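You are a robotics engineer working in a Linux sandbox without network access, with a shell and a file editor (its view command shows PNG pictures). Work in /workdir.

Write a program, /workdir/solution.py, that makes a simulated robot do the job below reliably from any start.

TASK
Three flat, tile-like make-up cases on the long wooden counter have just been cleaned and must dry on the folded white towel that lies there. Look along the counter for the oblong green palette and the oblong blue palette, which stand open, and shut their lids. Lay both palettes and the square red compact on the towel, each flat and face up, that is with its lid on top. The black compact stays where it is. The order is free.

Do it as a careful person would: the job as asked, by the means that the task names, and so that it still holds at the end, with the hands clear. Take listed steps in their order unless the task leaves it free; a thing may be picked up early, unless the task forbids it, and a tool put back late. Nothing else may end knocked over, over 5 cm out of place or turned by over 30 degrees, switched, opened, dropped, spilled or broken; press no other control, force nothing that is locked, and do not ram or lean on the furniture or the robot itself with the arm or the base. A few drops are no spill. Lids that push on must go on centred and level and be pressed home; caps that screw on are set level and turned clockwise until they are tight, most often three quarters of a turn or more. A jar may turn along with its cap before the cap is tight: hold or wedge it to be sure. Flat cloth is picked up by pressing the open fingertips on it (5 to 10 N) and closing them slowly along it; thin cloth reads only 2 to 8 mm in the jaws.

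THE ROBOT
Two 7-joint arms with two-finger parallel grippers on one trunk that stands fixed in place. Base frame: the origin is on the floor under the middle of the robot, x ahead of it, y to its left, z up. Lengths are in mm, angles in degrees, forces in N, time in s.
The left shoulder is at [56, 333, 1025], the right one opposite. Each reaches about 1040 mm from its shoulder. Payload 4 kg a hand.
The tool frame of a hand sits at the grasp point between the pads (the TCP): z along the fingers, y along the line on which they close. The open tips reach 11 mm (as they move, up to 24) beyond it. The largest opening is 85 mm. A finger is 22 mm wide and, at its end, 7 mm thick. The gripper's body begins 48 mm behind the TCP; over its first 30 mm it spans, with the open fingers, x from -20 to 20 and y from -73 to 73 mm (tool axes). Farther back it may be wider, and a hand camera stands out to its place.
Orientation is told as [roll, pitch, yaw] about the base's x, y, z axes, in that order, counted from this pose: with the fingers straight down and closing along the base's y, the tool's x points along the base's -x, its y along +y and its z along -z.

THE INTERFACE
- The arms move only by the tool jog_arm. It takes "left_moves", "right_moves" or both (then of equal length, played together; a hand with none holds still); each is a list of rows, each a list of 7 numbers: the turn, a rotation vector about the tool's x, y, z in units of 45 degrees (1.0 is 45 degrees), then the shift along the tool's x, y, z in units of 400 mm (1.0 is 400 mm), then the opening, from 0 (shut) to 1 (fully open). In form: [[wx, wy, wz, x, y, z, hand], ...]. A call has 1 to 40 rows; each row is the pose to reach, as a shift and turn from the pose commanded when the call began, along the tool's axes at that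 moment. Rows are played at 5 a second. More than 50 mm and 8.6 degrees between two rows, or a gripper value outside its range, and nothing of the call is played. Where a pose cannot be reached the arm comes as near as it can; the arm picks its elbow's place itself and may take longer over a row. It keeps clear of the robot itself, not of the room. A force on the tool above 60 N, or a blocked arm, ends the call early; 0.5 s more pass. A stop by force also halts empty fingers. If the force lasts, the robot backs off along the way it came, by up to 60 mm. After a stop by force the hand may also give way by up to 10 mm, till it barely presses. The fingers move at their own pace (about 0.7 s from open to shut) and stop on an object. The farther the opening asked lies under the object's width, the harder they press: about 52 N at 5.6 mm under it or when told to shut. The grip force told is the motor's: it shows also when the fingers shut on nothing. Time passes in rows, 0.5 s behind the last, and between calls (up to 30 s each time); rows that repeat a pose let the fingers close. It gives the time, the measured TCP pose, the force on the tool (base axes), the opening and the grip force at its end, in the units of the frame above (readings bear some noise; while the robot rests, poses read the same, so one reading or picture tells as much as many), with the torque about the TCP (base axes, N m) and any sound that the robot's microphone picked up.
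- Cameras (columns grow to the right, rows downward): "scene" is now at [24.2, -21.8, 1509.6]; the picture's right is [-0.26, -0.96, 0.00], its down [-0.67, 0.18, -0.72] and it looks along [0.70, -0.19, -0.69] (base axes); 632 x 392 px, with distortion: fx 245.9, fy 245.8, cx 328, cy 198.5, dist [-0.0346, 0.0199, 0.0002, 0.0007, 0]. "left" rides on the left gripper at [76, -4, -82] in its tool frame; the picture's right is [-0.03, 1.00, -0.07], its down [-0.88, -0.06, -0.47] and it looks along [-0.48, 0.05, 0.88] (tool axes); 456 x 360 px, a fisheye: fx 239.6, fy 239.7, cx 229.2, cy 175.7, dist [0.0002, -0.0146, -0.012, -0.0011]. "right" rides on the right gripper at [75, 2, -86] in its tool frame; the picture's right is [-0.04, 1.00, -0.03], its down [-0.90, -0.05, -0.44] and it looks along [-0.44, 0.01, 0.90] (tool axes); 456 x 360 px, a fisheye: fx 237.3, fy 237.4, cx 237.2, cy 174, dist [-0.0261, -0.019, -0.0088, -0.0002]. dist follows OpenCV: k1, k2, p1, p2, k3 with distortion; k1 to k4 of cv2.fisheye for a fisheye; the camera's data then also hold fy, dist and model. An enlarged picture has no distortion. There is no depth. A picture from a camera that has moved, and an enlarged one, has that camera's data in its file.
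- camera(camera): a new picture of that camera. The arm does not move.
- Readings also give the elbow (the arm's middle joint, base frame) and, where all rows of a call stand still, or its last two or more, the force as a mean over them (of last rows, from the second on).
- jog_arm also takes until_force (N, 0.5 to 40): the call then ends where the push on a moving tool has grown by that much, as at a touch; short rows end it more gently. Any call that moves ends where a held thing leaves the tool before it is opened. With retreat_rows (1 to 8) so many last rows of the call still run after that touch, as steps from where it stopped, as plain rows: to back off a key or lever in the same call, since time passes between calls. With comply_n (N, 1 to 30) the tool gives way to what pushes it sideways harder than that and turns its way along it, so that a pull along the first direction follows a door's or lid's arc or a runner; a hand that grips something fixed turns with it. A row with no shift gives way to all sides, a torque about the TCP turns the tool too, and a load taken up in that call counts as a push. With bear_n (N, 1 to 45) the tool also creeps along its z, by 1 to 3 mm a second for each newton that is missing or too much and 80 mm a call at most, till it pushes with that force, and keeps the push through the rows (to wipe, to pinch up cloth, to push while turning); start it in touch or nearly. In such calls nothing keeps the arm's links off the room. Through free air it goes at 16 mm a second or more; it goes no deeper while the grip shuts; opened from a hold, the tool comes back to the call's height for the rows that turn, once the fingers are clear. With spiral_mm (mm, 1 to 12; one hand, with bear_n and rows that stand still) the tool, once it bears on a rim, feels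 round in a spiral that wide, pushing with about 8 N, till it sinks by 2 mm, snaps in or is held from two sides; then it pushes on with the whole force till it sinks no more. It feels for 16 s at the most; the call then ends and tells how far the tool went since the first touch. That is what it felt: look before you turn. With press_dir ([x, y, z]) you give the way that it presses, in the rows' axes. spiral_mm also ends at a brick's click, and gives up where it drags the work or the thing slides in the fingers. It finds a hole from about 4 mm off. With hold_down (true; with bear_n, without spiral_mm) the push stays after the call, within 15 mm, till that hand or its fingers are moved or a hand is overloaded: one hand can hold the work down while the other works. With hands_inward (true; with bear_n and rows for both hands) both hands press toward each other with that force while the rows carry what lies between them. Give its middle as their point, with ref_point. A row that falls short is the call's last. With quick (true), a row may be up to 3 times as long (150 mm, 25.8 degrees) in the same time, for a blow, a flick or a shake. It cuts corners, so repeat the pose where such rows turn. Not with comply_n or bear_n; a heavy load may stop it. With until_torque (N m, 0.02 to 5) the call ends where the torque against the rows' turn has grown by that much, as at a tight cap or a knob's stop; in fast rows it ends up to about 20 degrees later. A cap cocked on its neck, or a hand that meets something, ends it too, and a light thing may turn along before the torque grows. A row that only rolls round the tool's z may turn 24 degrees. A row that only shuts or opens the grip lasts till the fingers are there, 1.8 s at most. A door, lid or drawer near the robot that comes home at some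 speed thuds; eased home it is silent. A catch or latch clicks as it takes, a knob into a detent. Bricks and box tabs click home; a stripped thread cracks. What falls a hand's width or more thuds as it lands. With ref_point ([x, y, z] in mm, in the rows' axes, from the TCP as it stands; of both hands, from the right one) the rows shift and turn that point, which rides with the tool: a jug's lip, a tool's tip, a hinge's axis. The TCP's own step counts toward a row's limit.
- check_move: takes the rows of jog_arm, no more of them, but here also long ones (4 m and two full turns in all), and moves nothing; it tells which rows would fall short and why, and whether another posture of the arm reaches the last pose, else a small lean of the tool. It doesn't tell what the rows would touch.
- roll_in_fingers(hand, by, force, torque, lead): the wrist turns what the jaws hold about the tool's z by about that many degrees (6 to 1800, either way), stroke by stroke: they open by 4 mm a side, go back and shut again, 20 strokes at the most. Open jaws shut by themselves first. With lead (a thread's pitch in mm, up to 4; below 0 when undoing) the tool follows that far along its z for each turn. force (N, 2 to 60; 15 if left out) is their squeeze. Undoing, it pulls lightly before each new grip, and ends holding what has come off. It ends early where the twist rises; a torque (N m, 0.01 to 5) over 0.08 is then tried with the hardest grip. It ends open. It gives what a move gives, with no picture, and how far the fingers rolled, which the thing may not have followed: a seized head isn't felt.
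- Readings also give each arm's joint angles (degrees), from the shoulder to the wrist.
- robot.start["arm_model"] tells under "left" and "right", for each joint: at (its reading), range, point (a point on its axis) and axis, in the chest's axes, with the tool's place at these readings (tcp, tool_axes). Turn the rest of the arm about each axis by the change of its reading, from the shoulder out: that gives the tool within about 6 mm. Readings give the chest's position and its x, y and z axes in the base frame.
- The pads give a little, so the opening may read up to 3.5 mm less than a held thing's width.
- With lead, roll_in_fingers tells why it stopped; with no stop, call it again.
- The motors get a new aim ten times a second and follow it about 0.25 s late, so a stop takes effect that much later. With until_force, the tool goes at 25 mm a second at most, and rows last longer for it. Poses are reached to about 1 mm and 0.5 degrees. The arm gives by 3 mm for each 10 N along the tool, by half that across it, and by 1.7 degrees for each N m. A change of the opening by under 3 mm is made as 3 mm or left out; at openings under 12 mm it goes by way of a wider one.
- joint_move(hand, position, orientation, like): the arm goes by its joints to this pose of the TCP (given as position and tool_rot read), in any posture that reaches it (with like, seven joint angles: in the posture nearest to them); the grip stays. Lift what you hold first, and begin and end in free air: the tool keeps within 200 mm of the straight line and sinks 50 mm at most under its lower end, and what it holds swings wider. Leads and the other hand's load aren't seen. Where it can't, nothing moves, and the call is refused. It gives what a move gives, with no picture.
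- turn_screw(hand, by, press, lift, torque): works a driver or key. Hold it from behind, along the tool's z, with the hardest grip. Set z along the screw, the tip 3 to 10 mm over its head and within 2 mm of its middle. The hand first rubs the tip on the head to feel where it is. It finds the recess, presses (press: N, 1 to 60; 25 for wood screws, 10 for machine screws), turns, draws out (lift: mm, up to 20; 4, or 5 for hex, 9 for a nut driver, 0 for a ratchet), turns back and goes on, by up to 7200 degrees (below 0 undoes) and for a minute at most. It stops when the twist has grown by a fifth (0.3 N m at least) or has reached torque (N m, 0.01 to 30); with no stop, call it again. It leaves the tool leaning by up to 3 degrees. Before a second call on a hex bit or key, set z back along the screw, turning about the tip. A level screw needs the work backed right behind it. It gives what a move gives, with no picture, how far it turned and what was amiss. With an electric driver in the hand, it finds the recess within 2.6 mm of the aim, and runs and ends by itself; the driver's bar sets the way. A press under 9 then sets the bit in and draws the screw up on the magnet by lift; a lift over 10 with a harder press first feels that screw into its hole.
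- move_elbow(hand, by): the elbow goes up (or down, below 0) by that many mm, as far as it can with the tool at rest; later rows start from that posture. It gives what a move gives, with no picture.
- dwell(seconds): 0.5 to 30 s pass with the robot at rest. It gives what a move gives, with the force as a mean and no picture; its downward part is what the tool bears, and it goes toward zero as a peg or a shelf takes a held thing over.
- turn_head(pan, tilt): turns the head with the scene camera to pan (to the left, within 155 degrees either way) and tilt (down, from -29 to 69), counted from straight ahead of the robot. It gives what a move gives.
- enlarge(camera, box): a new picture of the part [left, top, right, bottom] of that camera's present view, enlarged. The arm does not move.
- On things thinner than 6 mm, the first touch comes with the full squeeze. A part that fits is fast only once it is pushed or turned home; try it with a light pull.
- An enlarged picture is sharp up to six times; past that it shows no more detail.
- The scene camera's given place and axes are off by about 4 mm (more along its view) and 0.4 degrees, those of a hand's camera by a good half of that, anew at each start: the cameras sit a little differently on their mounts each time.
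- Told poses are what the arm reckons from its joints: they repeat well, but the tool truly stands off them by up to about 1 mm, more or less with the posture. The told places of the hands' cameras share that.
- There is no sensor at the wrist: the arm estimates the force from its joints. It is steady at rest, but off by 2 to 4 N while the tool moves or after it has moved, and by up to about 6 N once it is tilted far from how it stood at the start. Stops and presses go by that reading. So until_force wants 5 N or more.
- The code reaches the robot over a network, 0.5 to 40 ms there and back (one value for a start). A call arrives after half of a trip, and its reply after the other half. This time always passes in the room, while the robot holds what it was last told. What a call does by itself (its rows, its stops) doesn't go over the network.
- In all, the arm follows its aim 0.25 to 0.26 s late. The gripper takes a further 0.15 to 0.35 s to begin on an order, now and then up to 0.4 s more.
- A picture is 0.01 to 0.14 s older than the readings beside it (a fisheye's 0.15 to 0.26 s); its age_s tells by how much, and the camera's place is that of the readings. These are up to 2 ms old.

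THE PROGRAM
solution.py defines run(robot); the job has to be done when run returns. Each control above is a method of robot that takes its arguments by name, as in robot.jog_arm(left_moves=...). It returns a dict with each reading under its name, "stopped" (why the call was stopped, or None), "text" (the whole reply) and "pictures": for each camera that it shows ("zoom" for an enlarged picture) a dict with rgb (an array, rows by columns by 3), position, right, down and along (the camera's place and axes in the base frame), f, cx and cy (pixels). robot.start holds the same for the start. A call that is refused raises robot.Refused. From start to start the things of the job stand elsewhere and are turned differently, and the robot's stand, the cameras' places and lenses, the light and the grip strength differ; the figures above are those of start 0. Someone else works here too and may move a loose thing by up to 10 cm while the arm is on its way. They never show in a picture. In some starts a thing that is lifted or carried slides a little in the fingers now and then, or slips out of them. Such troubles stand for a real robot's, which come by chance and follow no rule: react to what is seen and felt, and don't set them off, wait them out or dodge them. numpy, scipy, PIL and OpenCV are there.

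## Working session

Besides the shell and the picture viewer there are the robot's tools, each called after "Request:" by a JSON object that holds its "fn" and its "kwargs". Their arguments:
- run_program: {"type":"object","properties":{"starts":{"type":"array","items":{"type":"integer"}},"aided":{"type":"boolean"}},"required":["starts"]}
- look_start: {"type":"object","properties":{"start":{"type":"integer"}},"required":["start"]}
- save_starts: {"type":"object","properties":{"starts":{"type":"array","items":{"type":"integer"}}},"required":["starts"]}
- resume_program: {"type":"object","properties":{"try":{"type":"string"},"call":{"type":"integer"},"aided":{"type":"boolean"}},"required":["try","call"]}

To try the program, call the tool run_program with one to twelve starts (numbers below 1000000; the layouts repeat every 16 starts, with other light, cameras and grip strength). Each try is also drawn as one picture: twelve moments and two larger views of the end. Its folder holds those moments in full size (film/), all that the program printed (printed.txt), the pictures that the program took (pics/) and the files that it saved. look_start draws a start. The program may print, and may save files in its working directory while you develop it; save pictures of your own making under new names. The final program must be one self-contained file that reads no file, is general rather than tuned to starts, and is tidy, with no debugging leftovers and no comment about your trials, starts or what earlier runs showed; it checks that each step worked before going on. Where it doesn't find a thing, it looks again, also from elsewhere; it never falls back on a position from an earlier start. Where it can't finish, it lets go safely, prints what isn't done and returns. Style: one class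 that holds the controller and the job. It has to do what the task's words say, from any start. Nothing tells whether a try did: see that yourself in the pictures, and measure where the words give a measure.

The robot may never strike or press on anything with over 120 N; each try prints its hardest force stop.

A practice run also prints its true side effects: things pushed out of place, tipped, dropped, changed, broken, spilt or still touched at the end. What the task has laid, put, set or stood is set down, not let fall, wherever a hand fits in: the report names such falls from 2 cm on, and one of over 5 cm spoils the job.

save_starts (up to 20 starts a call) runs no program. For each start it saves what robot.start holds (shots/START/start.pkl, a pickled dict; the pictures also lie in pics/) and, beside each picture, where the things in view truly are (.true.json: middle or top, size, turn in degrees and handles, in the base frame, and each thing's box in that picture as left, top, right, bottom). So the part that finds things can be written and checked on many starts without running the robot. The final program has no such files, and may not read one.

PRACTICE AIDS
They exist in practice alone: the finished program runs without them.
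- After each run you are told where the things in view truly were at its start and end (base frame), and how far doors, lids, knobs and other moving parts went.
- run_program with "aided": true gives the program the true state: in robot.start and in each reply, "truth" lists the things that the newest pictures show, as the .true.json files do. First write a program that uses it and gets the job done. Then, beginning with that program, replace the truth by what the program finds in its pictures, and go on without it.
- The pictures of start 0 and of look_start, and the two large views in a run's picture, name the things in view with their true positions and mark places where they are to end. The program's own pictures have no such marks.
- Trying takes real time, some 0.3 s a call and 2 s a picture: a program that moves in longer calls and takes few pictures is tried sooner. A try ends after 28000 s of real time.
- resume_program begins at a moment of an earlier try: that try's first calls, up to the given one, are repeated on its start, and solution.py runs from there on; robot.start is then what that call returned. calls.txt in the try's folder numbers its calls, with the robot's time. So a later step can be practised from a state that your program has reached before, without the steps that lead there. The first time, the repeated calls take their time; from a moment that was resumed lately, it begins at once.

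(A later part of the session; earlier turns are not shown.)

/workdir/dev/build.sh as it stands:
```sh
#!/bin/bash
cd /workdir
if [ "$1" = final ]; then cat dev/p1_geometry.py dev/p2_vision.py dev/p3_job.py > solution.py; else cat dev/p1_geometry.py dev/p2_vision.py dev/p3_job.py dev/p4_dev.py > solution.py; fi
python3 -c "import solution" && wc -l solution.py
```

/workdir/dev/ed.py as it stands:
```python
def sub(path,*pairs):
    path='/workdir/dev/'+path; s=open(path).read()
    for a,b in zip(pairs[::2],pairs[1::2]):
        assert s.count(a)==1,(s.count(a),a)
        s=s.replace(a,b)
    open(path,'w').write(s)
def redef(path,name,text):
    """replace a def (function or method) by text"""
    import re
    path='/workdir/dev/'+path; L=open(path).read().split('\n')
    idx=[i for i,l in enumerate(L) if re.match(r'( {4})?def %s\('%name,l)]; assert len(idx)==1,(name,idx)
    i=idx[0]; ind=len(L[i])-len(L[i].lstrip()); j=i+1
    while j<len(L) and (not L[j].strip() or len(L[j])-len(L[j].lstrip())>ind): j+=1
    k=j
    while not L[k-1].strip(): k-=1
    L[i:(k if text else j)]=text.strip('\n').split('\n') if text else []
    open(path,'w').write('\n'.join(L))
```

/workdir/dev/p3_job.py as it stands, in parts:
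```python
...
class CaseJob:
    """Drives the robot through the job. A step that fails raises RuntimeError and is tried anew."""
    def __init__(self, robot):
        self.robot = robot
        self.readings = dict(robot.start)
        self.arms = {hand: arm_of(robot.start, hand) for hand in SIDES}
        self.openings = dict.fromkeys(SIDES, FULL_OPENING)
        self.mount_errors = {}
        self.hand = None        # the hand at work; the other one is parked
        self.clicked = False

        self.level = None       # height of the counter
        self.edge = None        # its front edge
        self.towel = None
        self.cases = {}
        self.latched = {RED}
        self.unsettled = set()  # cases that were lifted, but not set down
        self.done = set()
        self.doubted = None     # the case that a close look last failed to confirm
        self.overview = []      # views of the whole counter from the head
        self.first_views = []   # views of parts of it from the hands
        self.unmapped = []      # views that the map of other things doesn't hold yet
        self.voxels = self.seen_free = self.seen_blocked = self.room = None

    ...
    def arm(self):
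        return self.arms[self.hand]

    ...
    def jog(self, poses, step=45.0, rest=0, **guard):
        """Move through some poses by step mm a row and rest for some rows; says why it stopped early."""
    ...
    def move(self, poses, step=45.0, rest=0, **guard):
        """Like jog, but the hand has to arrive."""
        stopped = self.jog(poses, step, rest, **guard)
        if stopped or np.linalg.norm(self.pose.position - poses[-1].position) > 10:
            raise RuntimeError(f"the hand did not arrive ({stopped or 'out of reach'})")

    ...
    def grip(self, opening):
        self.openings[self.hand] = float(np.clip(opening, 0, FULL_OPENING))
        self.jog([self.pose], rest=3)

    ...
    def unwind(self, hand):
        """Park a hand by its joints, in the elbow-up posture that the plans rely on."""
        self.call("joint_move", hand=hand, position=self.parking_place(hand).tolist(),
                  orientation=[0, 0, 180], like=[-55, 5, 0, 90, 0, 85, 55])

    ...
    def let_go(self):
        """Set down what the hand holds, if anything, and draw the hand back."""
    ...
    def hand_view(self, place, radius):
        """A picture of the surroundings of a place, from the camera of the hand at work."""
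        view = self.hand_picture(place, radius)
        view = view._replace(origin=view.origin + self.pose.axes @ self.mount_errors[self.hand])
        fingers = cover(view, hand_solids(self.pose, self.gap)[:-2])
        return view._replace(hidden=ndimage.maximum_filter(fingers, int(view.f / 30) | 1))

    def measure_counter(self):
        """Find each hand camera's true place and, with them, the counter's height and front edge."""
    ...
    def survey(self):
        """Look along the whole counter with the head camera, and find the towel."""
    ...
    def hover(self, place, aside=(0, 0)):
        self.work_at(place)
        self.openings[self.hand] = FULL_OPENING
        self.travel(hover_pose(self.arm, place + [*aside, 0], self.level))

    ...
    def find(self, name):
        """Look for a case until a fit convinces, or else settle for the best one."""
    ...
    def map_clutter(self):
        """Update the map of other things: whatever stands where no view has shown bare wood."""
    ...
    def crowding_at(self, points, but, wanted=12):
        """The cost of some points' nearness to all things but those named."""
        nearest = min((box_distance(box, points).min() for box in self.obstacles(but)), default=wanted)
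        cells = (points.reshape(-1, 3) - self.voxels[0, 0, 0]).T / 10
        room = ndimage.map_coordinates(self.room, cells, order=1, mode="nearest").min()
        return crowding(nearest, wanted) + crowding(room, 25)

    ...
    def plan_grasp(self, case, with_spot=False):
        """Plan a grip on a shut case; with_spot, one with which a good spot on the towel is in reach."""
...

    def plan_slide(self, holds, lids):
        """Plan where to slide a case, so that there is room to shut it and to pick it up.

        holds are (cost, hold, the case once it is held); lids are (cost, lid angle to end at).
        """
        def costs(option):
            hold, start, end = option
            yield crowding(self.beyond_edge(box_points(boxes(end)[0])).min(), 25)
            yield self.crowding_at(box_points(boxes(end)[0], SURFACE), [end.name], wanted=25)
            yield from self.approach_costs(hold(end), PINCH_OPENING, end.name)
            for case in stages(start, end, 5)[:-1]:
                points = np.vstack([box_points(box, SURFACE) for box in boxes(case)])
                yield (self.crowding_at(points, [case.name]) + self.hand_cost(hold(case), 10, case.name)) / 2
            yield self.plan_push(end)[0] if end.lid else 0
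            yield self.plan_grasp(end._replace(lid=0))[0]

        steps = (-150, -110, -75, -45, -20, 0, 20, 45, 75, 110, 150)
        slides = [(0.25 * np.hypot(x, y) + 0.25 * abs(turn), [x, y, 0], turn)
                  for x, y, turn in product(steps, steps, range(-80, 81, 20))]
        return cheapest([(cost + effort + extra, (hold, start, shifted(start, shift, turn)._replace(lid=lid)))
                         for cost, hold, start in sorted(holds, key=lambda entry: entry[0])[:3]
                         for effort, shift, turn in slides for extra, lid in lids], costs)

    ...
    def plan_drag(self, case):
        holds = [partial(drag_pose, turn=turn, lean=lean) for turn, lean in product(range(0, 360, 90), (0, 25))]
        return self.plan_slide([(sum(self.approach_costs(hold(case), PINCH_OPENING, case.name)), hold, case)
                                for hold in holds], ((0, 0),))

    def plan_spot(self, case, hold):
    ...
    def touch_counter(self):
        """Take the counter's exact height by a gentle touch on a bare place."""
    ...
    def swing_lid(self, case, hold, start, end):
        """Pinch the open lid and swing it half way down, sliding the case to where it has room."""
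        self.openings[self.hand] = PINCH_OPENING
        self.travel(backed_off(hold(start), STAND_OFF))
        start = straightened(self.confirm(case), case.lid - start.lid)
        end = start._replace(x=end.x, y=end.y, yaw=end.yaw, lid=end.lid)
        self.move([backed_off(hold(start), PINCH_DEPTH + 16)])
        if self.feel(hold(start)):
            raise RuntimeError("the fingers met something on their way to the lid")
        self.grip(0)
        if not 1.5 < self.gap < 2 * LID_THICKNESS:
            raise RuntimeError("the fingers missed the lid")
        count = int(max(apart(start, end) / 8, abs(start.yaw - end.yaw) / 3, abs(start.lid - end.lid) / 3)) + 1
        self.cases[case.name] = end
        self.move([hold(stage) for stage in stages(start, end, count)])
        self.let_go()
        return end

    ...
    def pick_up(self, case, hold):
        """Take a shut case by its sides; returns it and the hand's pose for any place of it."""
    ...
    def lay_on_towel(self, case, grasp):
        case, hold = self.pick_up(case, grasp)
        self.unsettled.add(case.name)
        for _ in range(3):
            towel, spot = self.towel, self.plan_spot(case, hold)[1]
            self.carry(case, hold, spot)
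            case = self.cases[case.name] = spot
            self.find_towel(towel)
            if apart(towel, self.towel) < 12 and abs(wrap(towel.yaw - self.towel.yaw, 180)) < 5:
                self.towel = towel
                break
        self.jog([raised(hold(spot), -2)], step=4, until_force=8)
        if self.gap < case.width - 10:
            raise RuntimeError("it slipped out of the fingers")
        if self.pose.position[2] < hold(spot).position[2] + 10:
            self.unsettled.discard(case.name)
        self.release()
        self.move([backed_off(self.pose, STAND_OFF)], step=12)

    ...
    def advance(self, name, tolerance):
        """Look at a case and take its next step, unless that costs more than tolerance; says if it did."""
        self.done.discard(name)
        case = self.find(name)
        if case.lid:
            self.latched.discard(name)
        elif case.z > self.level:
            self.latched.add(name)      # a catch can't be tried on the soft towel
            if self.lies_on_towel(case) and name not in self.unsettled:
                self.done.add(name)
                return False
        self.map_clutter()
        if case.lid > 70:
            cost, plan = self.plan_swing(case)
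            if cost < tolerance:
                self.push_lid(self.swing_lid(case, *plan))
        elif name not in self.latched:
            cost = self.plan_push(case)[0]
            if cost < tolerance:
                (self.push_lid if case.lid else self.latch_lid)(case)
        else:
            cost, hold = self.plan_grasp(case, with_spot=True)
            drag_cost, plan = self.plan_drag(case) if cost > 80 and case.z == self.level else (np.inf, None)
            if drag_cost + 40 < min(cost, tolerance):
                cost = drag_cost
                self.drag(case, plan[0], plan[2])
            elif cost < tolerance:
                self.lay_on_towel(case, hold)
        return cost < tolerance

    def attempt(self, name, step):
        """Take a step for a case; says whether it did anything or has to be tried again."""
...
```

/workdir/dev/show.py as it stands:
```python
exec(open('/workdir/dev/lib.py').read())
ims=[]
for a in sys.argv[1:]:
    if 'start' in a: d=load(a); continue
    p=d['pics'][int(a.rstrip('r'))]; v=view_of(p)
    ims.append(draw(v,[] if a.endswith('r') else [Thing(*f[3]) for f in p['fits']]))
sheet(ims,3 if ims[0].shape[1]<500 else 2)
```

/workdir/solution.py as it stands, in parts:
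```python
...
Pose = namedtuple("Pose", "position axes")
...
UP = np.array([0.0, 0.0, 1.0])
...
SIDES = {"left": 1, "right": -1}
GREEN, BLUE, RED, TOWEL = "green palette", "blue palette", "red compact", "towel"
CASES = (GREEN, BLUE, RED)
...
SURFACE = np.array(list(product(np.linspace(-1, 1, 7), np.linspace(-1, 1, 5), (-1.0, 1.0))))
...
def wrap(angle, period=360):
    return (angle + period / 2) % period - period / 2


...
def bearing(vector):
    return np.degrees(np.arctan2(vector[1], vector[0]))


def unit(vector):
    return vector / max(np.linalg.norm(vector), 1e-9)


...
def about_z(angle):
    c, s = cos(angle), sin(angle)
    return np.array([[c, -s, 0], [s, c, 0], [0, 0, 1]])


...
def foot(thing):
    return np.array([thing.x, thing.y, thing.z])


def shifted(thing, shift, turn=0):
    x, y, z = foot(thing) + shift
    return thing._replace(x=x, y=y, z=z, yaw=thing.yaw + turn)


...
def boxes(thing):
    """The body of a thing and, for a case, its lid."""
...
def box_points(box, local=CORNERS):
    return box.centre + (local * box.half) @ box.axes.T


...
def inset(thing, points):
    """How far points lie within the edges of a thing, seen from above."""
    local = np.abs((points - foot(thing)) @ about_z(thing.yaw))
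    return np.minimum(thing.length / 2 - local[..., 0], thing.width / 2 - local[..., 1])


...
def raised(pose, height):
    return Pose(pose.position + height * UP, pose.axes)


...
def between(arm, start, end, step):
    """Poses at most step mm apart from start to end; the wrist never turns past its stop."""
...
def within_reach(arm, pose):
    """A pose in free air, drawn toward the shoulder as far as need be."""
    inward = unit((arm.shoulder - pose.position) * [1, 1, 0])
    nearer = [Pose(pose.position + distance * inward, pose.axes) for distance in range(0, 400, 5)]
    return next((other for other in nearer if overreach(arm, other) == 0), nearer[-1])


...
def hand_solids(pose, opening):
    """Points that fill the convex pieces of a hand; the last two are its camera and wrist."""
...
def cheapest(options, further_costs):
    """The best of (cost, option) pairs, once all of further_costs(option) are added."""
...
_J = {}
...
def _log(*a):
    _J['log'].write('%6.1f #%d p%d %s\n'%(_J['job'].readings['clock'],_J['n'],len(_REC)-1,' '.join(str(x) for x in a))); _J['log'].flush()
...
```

```bash
cd /workdir && for r in 012_start39 012_start38 012_start35; do grep "plan_grasp\|plan_drag\| drag \|plan_spot" runs/$r/log.txt | cut -c1-150; echo; done; grep -h "plan_swing" runs/012_start*/log.txt | awk '{print $6, $NF}' | tr '\n' ' '; python3 dev/show.py 012_start39 23 24 25 012_start38 36 37 38
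```

```text
 133.7 #81 p21 plan_grasp  -> [0.00 grasp_pose[0, 22, [-24, 0, 0]]] (0.0s)
 146.7 #89 p22 plan_spot  -> [10.00 gre(682 -154 915 y336 W55.6 l0)] (0.0s)
 176.4 #108 p25 plan_grasp  -> [0.00 grasp_pose[0, 22, [-24, 0, 0]]] (0.0s)
 189.4 #116 p26 plan_spot  -> [10.00 gre(682 -154 915 y336 W55.1 l0)] (0.0s)
 244.7 #149 p32 plan_grasp  -> [0.00 grasp_pose[180, 22, [24, 0, 0]]] (0.0s)
 256.2 #157 p33 plan_spot  -> [23.49 blu(656 -36 914 y186 W56.5 l0)] (0.0s)
 282.8 #171 p36 plan_grasp  -> [0.00 grasp_pose[90, 22, [0, 0, 0]]] (0.0s)
 295.1 #179 p37 plan_spot  -> [32.60 red(651 -263 916 y366 W70.9 l0)] (0.1s)

 139.1 #89 p23 plan_grasp  -> [5.77 grasp_pose[0, 22, [-24, 0, 0]]] (0.0s)
 150.6 #97 p24 plan_spot  -> [0.00 gre(625 -141 929 y365 W60.9 l0)] (0.0s)
 213.1 #132 p30 plan_grasp  -> [0.00 grasp_pose[180, 22, [24, 0, 0]]] (0.0s)
 225.6 #140 p31 plan_spot  -> [0.00 blu(615 -35 929 y185 W61.2 l0)] (0.0s)
 251.3 #154 p34 plan_grasp  -> [1.97 grasp_pose[90, 22, [0, 0, 0]]] (0.0s)
 264.8 #162 p35 plan_spot  -> [1.73 red(635 -247 929 y365 W70.6 l0)] (0.0s)
 323.3 #202 p44 plan_grasp  -> [9.37 grasp_pose[270, 22, [0, 0, 0]]] (0.0s)
 338.7 #210 p45 plan_spot  -> [1.74 red(633 -246 929 y186 W70.3 l0)] (0.0s)
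 379.6 #237 p50 plan_grasp  -> [9.50 grasp_pose[270, 22, [0, 0, 0]]] (0.0s)
 395.0 #245 p51 plan_spot  -> [1.74 red(633 -246 929 y186 W70.2 l0)] (0.0s)

 177.8 #103 p26 plan_grasp  -> [6.99 grasp_pose[180, 22, [-24, 0, 0]]] (0.0s)
 190.3 #111 p27 plan_spot  -> [0.00 gre(630 -177 921 y165 W61.1 l0)] (0.0s)
 251.1 #145 p33 plan_grasp  -> [0.00 grasp_pose[0, 22, [-24, 0, 0]]] (0.0s)
 262.2 #152 p34 plan_spot  -> [0.00 blu(656 -76 921 y345 W61.8 l0)] (0.0s)
 288.6 #166 p37 plan_grasp  -> [9.10 grasp_pose[270, 22, [0, 0, 0]]] (0.0s)
 302.8 #173 p38 plan_spot  -> [0.00 red(603 -277 921 y165 W66.7 l0)] (0.0s)
 338.1 #194 p41 plan_grasp  -> [3.79 grasp_pose[90, 22, [0, 0, 0]]] (0.0s)
 350.5 #201 p42 plan_spot  -> [0.00 red(603 -277 921 y345 W66.7 l0)] (0.0s)
 384.9 #222 p45 plan_grasp  -> [7.94 grasp_pose[270, 22, [0, 0, 0]]] (0.0s)
 398.3 #229 p46 plan_spot  -> [0.00 red(603 -277 921 y165 W66.5 l0)] (0.0s)

[30.96 (0.5s) [15.00 (0.3s) [27.93 (0.4s) [5.00 (0.1s) [26.55 (0.6s) [27.38 (1.5s) [7.16 (0.2s) [17.52 (1.2s) [31.41 (0.6s) [6.76 (0.1s) [35.59 (0.6s) [18.38 (0.4s) [5.38 (0.2s) [35.03 (0.9s) [31.28 (0.3s) [12.90 (0.2s) [34.65 (0.6s) [0.00 (0.2s) [27.25 (0.4s) [36.75 (1.6s) 
```

View /workdir/v/a.png

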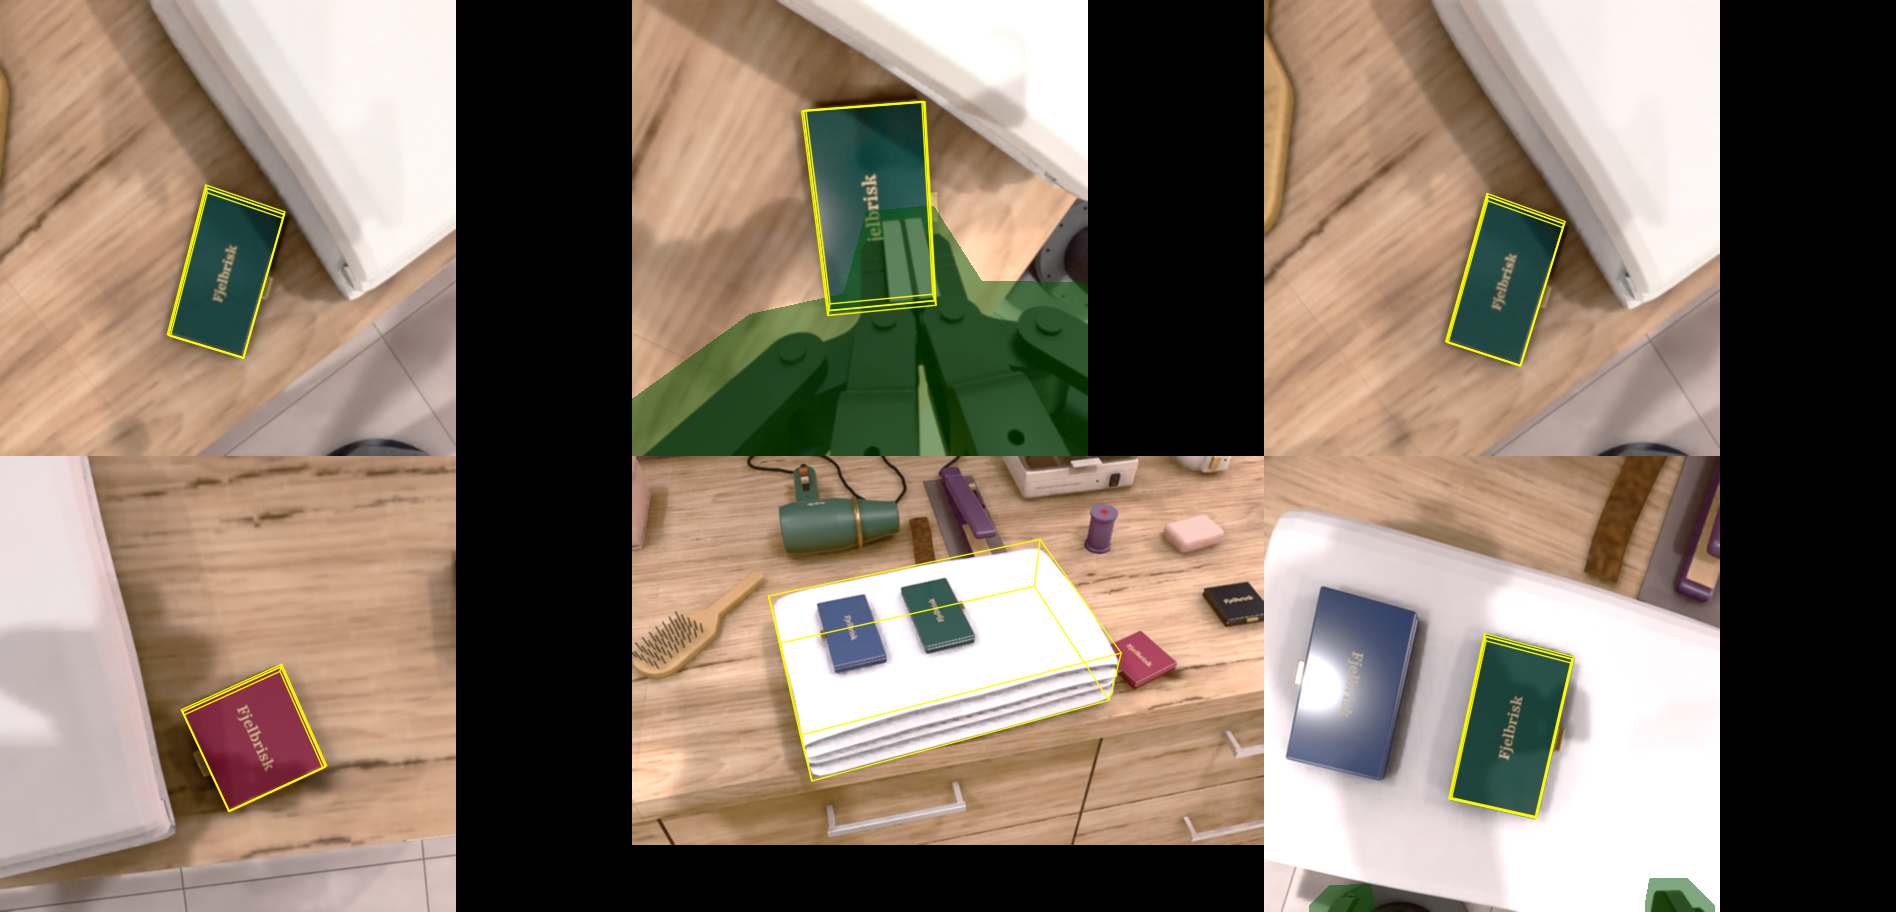

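```bash
cd /workdir && python3 - <<'E'
exec(open('/workdir/dev/ed.py').read())
redef('p3_job.py','carry','''
    def carry(self, case, hold, spot):
        """Carry a held case to just above a spot on the towel, as low as the way allows."""
        def way(height):
            start, end = (hold(other._replace(z=spot.z + height)) for other in (clear, spot))
            sweep = bearing(end.position - self.arm.shoulder) - bearing(start.position - self.arm.shoulder)
            over = Pose(end.position, about_z(sweep) @ start.axes)
            poses = [start] + between(self.arm, start, over, 40) + between(self.arm, over, end, 40)
            return [within_reach(self.arm, pose) for pose in poses]

        def costs(height):
            for pose in way(height)[::2]:
                points = np.vstack([*hand_solids(pose, self.gap), pose.position + SURFACE * [70, 70, 22]])
                yield self.crowding_at(points, [TOWEL, case.name])

        # A case right beside the towel is drawn away first, so that it doesn't catch in the folds.
        nearness = 20 + inset(self.towel, box_points(boxes(case)[0])).max()
        aside = np.clip(1.5 * nearness, 0, 35) if case.z < spot.z - 20 else 0
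        clear = shifted(case, aside * unit((foot(case) - foot(self.towel)) * [1, 1, 0]) + 6 * UP)
        height = cheapest([(height, height) for height in range(35, 130, 30)], costs)[1]
        try:
            self.move([hold(clear)] + way(height) + [raised(hold(spot), 25)])
        finally:
            self.cases[case.name] = case._replace(x=self.pose.position[0], y=self.pose.position[1])
''')
E
cat > dev/x_drop.py <<'E'

# ---- experiment: drop cases over the towel's edge
def _raw(name):
    T=_J['truth'] or []; c=_J['job'].pose.position
    o=[o for o in T if o['name']==('powder compact' if name==RED else 'eye shadow palette')]
    return min(o,key=lambda o:np.linalg.norm(np.subtract(o['centre'],_J['at'])[:2])) if o else None
def _work(self):
    for hand in SIDES: self.unwind(hand)
    self.measure_counter(); self.survey()
    for name in reversed(CASES): self.attempt(name,self.find)
    self.map_clutter(); self.touch_counter()
    rng=np.random.default_rng(int(self.level*1000))
    for name in (RED,GREEN):
      try:
        while name not in self.latched: self.attempt(name,partial(self.advance,tolerance=500))
        for off in rng.permutation([-28,-19,-10,-2,6]):
            case=self.find(name); self.map_clutter()
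            cost,grasp=self.plan_grasp(case)
            try: case,hold=self.pick_up(case,grasp)
            except RuntimeError as e: print(name,e); self.let_go(); continue
            tw=self.towel; side=SIDES[self.hand]
            x,y,z=foot(tw)+about_z(tw.yaw%180)@[side*(tw.length/2-off),20,tw.height-2]
            spot=case._replace(x=x,y=y,z=z,yaw=case.yaw-bearing(self.pose.axes[:,0])+rng.uniform(-40,40))
            try: self.carry(case,hold,spot)
            except RuntimeError as e: print(name,'slip'); self.let_go(); continue
            self.jog([raised(hold(spot),35)]); self.grip(85); _J['at']=foot(spot)
            self.hover(foot(spot)+[0,side*60,-85]); self.hand_view(foot(spot)+[0,side*30,-60],150)
            o=_raw(name); print(name[:3],'cost %.0f'%cost,'off',off,'yaw %.0f'%wrap(spot.yaw-tw.yaw-90,180),'p',len(_REC)-1,o and ('inset %.0f z %.0f tilt %s'%(inset(tw,np.array(o['centre'])),o['centre'][2]-tw.z,o.get('tilt'))),o and {k:v for k,v in o.items() if k not in('name','centre','size','yaw','tilt','foot_top_z','box')})
            if o is None or 8<o.get('tilt',0)<172: break
            self.cases[name]=case._replace(x=o['centre'][0],y=o['centre'][1])
      except RuntimeError as e: print(name,e); self.let_go()
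CaseJob.work=_work
E
dev/build.sh; cat dev/x_drop.py >> solution.py
```

```text
1506 solution.py
```

Request:
{"fn": "run_program", "kwargs": {"starts": [49,51,52,58], "aided": true}}

```text
start 49: the program ran to its end; ended at 566 s after 395 calls; force stops 0; side effects: compact tipped; compact on the floor; palette was dropped, not set down; compact was dropped, not set down; eye shadow palette was let fall 9 cm into its place; picture: runs/013_start49/film.png
truly, at the start (base frame, mm): green eye shadow palette lid middle [567.0, 140.0, 871.0], turned to 100.0 degrees (shut 0.0, open 115.0); eye shadow palette middle [572.0, 177.0, 837.0], turned 173.0 degrees; folded bath towel middle [658.0, -64.0, 877.0]; blue eye shadow palette lid middle [551.0, 471.0, 871.0], turned to 100.0 degrees (shut 0.0, open 115.0); eye shadow palette middle [589.0, 470.0, 837.0], turned 89.0 degrees; powder compact middle [724.0, -367.0, 837.0], turned 50.0 degrees
truly, at the end (base frame, mm): green eye shadow palette lid middle [561.0, 171.0, 844.0], turned to -0.0 degrees (shut 0.0, open 115.0); eye shadow palette middle [561.0, 171.0, 837.0], turned 140.0 degrees; folded bath towel middle [658.0, -63.0, 876.0]; blue eye shadow palette lid middle [551.0, 471.0, 871.0], turned to 100.0 degrees (shut 0.0, open 115.0); eye shadow palette middle [589.0, 470.0, 837.0], turned 89.0 degrees; powder compact middle [448.0, -342.0, 3.0], turned -174.0 degrees
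truly, parts that move: green eye shadow palette lid turns from 0 (shut) to 115 (open) degrees: 100 at the start, -0 to 100 on the way, -0 at the end; blue eye shadow palette lid turns from 0 (shut) to 115 (open) degrees: 100 at the start, 100 to 100 on the way, 100 at the end; nail lamp tray slides from 0 (shut) to 110 (open) mm: 0 at the start, 0 to 0 on the way, 0 at the end; nail lamp long key slides from 0 (shut) to 3 (open) mm: -0 at the start, -0 to -0 on the way, -0 at the end; nail lamp short key slides from 0 (shut) to 3 (open) mm: -0 at the start, -0 to -0 on the way, -0 at the end; red powder compact lid turns from 0 (shut) to 115 (open) degrees: -0 at the start, -0 to -0 on the way, 0 at the end; black powder compact lid turns from 0 (shut) to 115 (open) degrees: -0 at the start, -0 to -0 on the way, -0 at the end; straightener arm turns from 9 (shut) to 0 (open) degrees: 9 at the start, 9 to 9 on the way, 9 at the end
red cost 0 off -2 yaw -59 p 21 inset -171 z 4 tilt 0 {}
red compact slip
red cost 0 off 6 yaw 51 p 27 inset -119 z -830 tilt 180 {}
red compact it was not found
gre cost 0 off -19 yaw 7 p 88 inset -148 z 4 tilt 0 {}
gre cost 30 off -28 yaw -18 p 91 inset -39 z 4 tilt 0 {}
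green palette slip
gre cost 50 off -2 yaw -46 p 97 inset -67 z 4 tilt 0 {}
gre cost 0 off -10 yaw 13 p 100 inset -58 z 5 tilt 0 {}
Not done: the green palette does not lie shut on the towel.
Not done: the blue palette does not lie shut on the towel.
Not done: the red compact does not lie shut on the towel.
clock 566.4 calls 395 pics 101

start 51: the program ran to its end; ended at 515 s after 339 calls; force stops 0; side effects: palette on the floor; compact was dropped, not set down; palette was dropped, not set down; powder compact was let fall 10 cm into its place; picture: runs/013_start51/film.png
truly, at the start (base frame, mm): green eye shadow palette lid middle [610.0, 272.0, 867.0], turned to 112.4 degrees (shut 0.0, open 115.0); eye shadow palette middle [568.0, 289.0, 835.0], turned -113.0 degrees; folded bath towel middle [624.0, -172.0, 874.0]; blue eye shadow palette lid middle [660.0, 470.0, 871.0], turned to 91.4 degrees (shut 0.0, open 115.0); eye shadow palette middle [640.0, 441.0, 835.0], turned -34.0 degrees; powder compact middle [615.0, -458.0, 835.0], turned -176.0 degrees
truly, at the end (base frame, mm): green eye shadow palette lid middle [135.0, 284.0, 2.0], turned to -0.0 degrees (shut 0.0, open 115.0); eye shadow palette middle [135.0, 284.0, -5.0], turned 125.0 degrees; folded bath towel middle [624.0, -172.0, 874.0]; blue eye shadow palette lid middle [660.0, 470.0, 871.0], turned to 91.4 degrees (shut 0.0, open 115.0); eye shadow palette middle [640.0, 441.0, 835.0], turned -34.0 degrees; powder compact middle [576.0, -488.0, 835.0], turned -59.0 degrees; red powder compact lid middle [576.0, -488.0, 843.0], turned to -0.0 degrees (shut 0.0, open 115.0)
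truly, parts that move: green eye shadow palette lid turns from 0 (shut) to 115 (open) degrees: 112.4 at the start, -0 to 112.4 on the way, -0 at the end; blue eye shadow palette lid turns from 0 (shut) to 115 (open) degrees: 91.4 at the start, 91.4 to 91.4 on the way, 91.4 at the end; red powder compact lid turns from 0 (shut) to 115 (open) degrees: -0 at the start, -0 to -0 on the way, -0 at the end; black powder compact lid turns from 0 (shut) to 115 (open) degrees: -0 at the start, -0 to -0 on the way, -0 at the end; straightener arm turns from 9 (shut) to 0 (open) degrees: 9 at the start, 9 to 9 on the way, 9 at the end; grooming counter second top drawer slides from 0 (shut) to 480 (open) mm: 0 at the start, 0 to 0 on the way, 0 at the end; grooming counter fourth top drawer slides from 0 (shut) to 480 (open) mm: 0 at the start, 0 to 0 on the way, 0 at the end; roller set switch turns from 0 (shut) to 16 (open) degrees: -0 at the start, -0 to -0 on the way, -0 at the end
red cost 2 off -19 yaw 85 p 20 inset -154 z 5 tilt 0 {}
red cost 28 off 6 yaw -7 p 23 inset -63 z 5 tilt 0 {}
red cost 0 off -2 yaw 75 p 26 inset -213 z 5 tilt 0 {}
red compact slip
red cost 21 off -28 yaw -61 p 31 inset -133 z 5 tilt 0 {}
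gre cost 0 off -2 yaw 38 p 37 inset -405 z 5 tilt 0 {}
green palette it was not found
Not done: the green palette does not lie shut on the towel.
Not done: the blue palette does not lie shut on the towel.
Not done: the red compact does not lie shut on the towel.
clock 515.0 calls 339 pics 88

start 52: the program ran to its end; ended at 579 s after 367 calls; force stops 0; side effects: compact on the floor; compact was dropped, not set down; palette was dropped, not set down; eye shadow palette was let fall 11 cm into its place; picture: runs/013_start52/film.png
truly, at the start (base frame, mm): green eye shadow palette lid middle [603.0, 228.0, 870.0], turned to 114.1 degrees (shut 0.0, open 115.0); eye shadow palette middle [643.0, 212.0, 840.0], turned 69.0 degrees; folded bath towel middle [612.0, -158.0, 880.0]; blue eye shadow palette lid middle [667.0, 587.0, 873.0], turned to 97.3 degrees (shut 0.0, open 115.0); eye shadow palette middle [698.0, 601.0, 840.0], turned 114.0 degrees; powder compact middle [535.0, -410.0, 840.0], turned 18.0 degrees
truly, at the end (base frame, mm): green eye shadow palette lid middle [624.0, 73.0, 847.0], turned to -0.0 degrees (shut 0.0, open 115.0); eye shadow palette middle [624.0, 73.0, 840.0], turned 149.0 degrees; folded bath towel middle [612.0, -158.0, 878.0]; blue eye shadow palette lid middle [667.0, 587.0, 873.0], turned to 97.3 degrees (shut 0.0, open 115.0); eye shadow palette middle [698.0, 601.0, 840.0], turned 114.0 degrees; powder compact middle [192.0, -450.0, 0.0], turned -15.0 degrees
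truly, parts that move: green eye shadow palette lid turns from 0 (shut) to 115 (open) degrees: 114.1 at the start, 0 to 115 on the way, -0 at the end; blue eye shadow palette lid turns from 0 (shut) to 115 (open) degrees: 97.3 at the start, 97.3 to 97.3 on the way, 97.3 at the end; red powder compact lid turns from 0 (shut) to 115 (open) degrees: -0 at the start, -0 to -0 on the way, -0 at the end; nail lamp short key slides from 0 (shut) to 3 (open) mm: -0 at the start, -0 to -0 on the way, -0 at the end; black powder compact lid turns from 0 (shut) to 115 (open) degrees: -0 at the start, -0 to -0 on the way, -0 at the end; straightener arm turns from 9 (shut) to 0 (open) degrees: 9 at the start, 9 to 9 on the way, 9 at the end; grooming counter second top drawer slides from 0 (shut) to 480 (open) mm: 0 at the start, 0 to 0 on the way, 0 at the end; grooming counter fourth top drawer slides from 0 (shut) to 480 (open) mm: 0 at the start, 0 to 0 on the way, 0 at the end
red compact it is not where it was
red cost 10 off -2 yaw 79 p 23 inset -234 z 4 tilt 0 {}
red compact it was not found
gre cost 0 off -28 yaw -28 p 90 inset -25 z 4 tilt 0 {}
green palette the fingers came down on something
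green palette the fingers came down on something
green palette the fingers came down on something
gre cost 2357 off 6 yaw 12 p 99 inset -31 z 4 tilt 0 {}
Not done: the green palette does not lie shut on the towel.
Not done: the blue palette does not lie shut on the towel.
Not done: the red compact does not lie shut on the towel.
clock 578.5 calls 367 pics 100

start 58: the program ran to its end; ended at 262 s after 164 calls; force stops 0; side effects: palette was dropped, not set down; compact was dropped, not set down; eye shadow palette was let fall 6 cm into its place; picture: runs/013_start58/film.png
truly, at the start (base frame, mm): green eye shadow palette lid middle [696.0, 226.0, 875.0], turned to 113.8 degrees (shut 0.0, open 115.0); eye shadow palette middle [650.0, 233.0, 843.0], turned -99.0 degrees; folded bath towel middle [696.0, -197.0, 883.0]; blue eye shadow palette lid middle [630.0, 427.0, 877.0], turned to 104.4 degrees (shut 0.0, open 115.0); eye shadow palette middle [597.0, 453.0, 843.0], turned -128.0 degrees; powder compact middle [675.0, -487.0, 843.0], turned 144.0 degrees; practice nail stand middle [859.0, 415.0, 853.0], turned 57.0 degrees; hairbrush middle [832.0, 137.0, 855.0], turned 104.0 degrees; practice nail stand middle [864.0, 298.0, 853.0], turned 97.0 degrees
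truly, at the end (base frame, mm): green eye shadow palette lid middle [744.0, 27.0, 850.0], turned to -0.0 degrees (shut 0.0, open 115.0); eye shadow palette middle [744.0, 27.0, 843.0], turned 3.0 degrees; folded bath towel middle [698.0, -195.0, 881.0]; blue eye shadow palette lid middle [630.0, 427.0, 877.0], turned to 104.4 degrees (shut 0.0, open 115.0); eye shadow palette middle [597.0, 453.0, 843.0], turned -128.0 degrees; powder compact middle [661.0, -564.0, 850.0], turned -81.0 degrees
truly, parts that move: green eye shadow palette lid turns from 0 (shut) to 115 (open) degrees: 113.8 at the start, -0 to 113.8 on the way, -0 at the end; blue eye shadow palette lid turns from 0 (shut) to 115 (open) degrees: 104.4 at the start, 104.4 to 104.4 on the way, 104.4 at the end; red powder compact lid turns from 0 (shut) to 115 (open) degrees: -0 at the start, -0 to -0 on the way, -0 at the end; black powder compact lid turns from 0 (shut) to 115 (open) degrees: -0 at the start, -0 to -0 on the way, -0 at the end; straightener arm turns from 9 (shut) to 0 (open) degrees: 9 at the start, 9 to 9 on the way, 9 at the end; grooming counter second top drawer slides from 0 (shut) to 480 (open) mm: 0 at the start, 0 to 0 on the way, 0 at the end; grooming counter fourth top drawer slides from 0 (shut) to 480 (open) mm: 0 at the start, 0 to 0 on the way, 0 at the end; roller set switch turns from 0 (shut) to 16 (open) degrees: -0 at the start, -0 to -0 on the way, -0 at the end
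red cost 9 off 6 yaw 69 p 20 inset -182 z 11 tilt 12 {}
green palette it is not where it was
gre cost 0 off 6 yaw -37 p 29 inset -35 z 4 tilt 0 {}
green palette the fingers came down on something
green palette the fingers came down on something
green palette the fingers came down on something
Not done: the green palette does not lie shut on the towel.
Not done: the blue palette does not lie shut on the towel.
Not done: the red compact does not lie shut on the towel.
clock 262.1 calls 164 pics 36
```

```bash
cd /workdir && python3 - <<'E'
exec(open('/workdir/dev/ed.py').read())
sub('p3_job.py','''            poses = [start] + between(self.arm, start, over, 40) + between(self.arm, over, end, 40)
''','''            poses = [start] + between(self.arm, start, over, 44) + between(self.arm, over, end, 44)
''',
'''            self.move([hold(clear)] + way(height) + [raised(hold(spot), 25)])
''','''            self.move([hold(clear)] + lift + across + [raised(hold(spot), 18)])
''',
'''        height = cheapest([(height, height) for height in range(35, 130, 30)], costs)[1]
''','''        across = way(cheapest([(height, height) for height in range(30, 130, 30)], costs)[1])
        lift = between(self.arm, hold(clear), across[0], 22)[:-1]
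''',
'''        self.done = set()
''','''        self.misses = dict.fromkeys(CASES, 0)   # failed grips where a case now lies
        self.done = set()
''',
'''    def plan_slide(self, holds, lids):
        """Plan where to slide a case, so that there is room to shut it and to pick it up.
''','''    def plan_slide(self, holds, lids, least=0):
        """Plan where to slide a case, by least mm or more, so that there is room to shut it and pick it up.
''',
'''                  for x, y, turn in product(steps, steps, range(-80, 81, 20))]
''','''                  for x, y, turn in product(steps, steps, range(-80, 81, 20)) if np.hypot(x, y) >= least]
''',
'''                                for hold in holds], ((0, 0),))
''','''                                for hold in holds], [(0, 0)], least=40)
''',
'''        self.cases[case.name] = end
        self.move([raised(hold(stage), press)''','''        self.cases[case.name], self.misses[case.name] = end, 0
        self.move([raised(hold(stage), press)''',
'''        case, hold = self.pick_up(case, grasp)
        self.unsettled.add(case.name)
''','''        self.misses[case.name] += 1
        case, hold = self.pick_up(case, grasp)
        self.misses[case.name] = 0
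        self.unsettled.add(case.name)
''',
'''            cost, hold = self.plan_grasp(case, with_spot=True)
''','''            cost, hold = self.plan_grasp(case, with_spot=True)
            cost += 45 * self.misses[name]
''')
E
cat > dev/x_sab.py <<'E'

# ---- experiment: let each case fall once beside and once on the towel
_carry=CaseJob.carry
def _carry2(self,case,hold,spot):
    n=_J.setdefault(('n',id(self),case.name),0); _J[('n',id(self),case.name)]+=1
    rng=np.random.default_rng(int(self.level*1000+case.x))
    if n>1: return _carry(self,case,hold,spot)
    tw=self.towel; side=SIDES[self.hand]
    if n==0:
        x,y,z=foot(tw)+about_z(tw.yaw%180)@[side*(tw.length/2+rng.uniform(28,40)),rng.uniform(-50,50),tw.height-2]
        spot=case._replace(x=x,y=y,z=z,yaw=case.yaw-bearing(self.pose.axes[:,0])+wrap(tw.yaw-90,180)+rng.uniform(-1,1)*(40 if case.name==RED else 15))
    else: spot=shifted(spot,[rng.uniform(-30,30),rng.uniform(-30,30),0],rng.uniform(-50,50))
    _carry(self,case,hold,spot); self.jog([raised(hold(spot),30)]); self.grip(85); _log('SABOTAGE',n)
    raise RuntimeError('sab%d'%n)
CaseJob.carry=_carry2
E
dev/build.sh; cat dev/x_sab.py >> solution.py; grep -h "set_level\|find red" runs/013_start*/log.txt | awk 'NR<400' | cut -c1-100 | awk '/find red/&&c++<0{next} {print}' | grep -A1 set_level | head -30
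```

```text
1511 solution.py
  94.6 #64 p18 set_level 832.18 -> None 
 103.7 #69 p19 find red compact -> red err(2.0 0.8 -0.8 y0.5 W-0.8 l0.0/-0) 
 113.2 #75 p20 set_level 833.40 -> None 
 129.0 #86 p22 find red compact -> red err(1.7 0.8 0.4 y0.5 W-1.0 l0.0/-0) 
 140.3 #92 p23 set_level 833.33 -> None 
 156.7 #104 p25 find red compact -> red err(0.7 0.5 0.3 y0.2 W-0.7 l0.0/-0) 
 167.0 #110 p26 set_level 833.31 -> None 
 450.5 #314 p87 set_level 833.03 -> None 
 475.0 #331 p90 set_level 833.05 -> None 
 505.0 #353 p94 set_level 834.34 -> None 
 525.0 #368 p96 set_level 833.02 -> None 
 547.7 #385 p99 set_level 832.17 -> None 
  61.8 #49 p15 find red compact -> red err(0.9 -0.2 -4.7 y0.0 W0.4 l0.0/-0) 
  91.7 #61 p17 set_level 830.18 -> None 
  99.7 #66 p18 find red compact -> red err(0.2 0.2 -0.8 y0.2 W-0.8 l0.0/-0) 
 110.6 #72 p19 set_level 830.02 -> None 
 125.0 #83 p21 find red compact -> red err(0.2 -0.2 -1.0 y-1.0 W-0.6 l0.0/-0) 
 136.4 #89 p22 set_level 829.72 -> None 
 152.3 #100 p24 find red compact -> red err(0.5 -0.7 -1.3 y-1.2 W-0.5 l0.0/-0) 
 163.5 #106 p25 set_level 829.99 -> None 
 179.1 #117 p27 find red compact -> red err(0.3 -0.8 -1.0 y0.3 W-0.2 l0.0/-0) 
 188.0 #123 p28 set_level 830.31 -> None 
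 199.2 #132 p29 find red compact -> red err(0.4 0.5 -0.7 y-0.5 W-0.3 l0.0/-0) 
 208.4 #138 p30 set_level 830.31 -> None 
 280.9 #180 p36 set_level 830.10 -> None 
  80.2 #49 p15 find red compact -> red err(-0.2 -0.4 -1.6 y0.6 W0.7 l0.0/-0) 
 124.0 #64 p18 set_level 835.54 -> None 
 131.8 #69 p19 find red compact -> red err(-0.8 -0.1 -0.5 y0.4 W0.2 l0.0/-0) 
--
 159.5 #82 p22 set_level 835.99 -> None 
```

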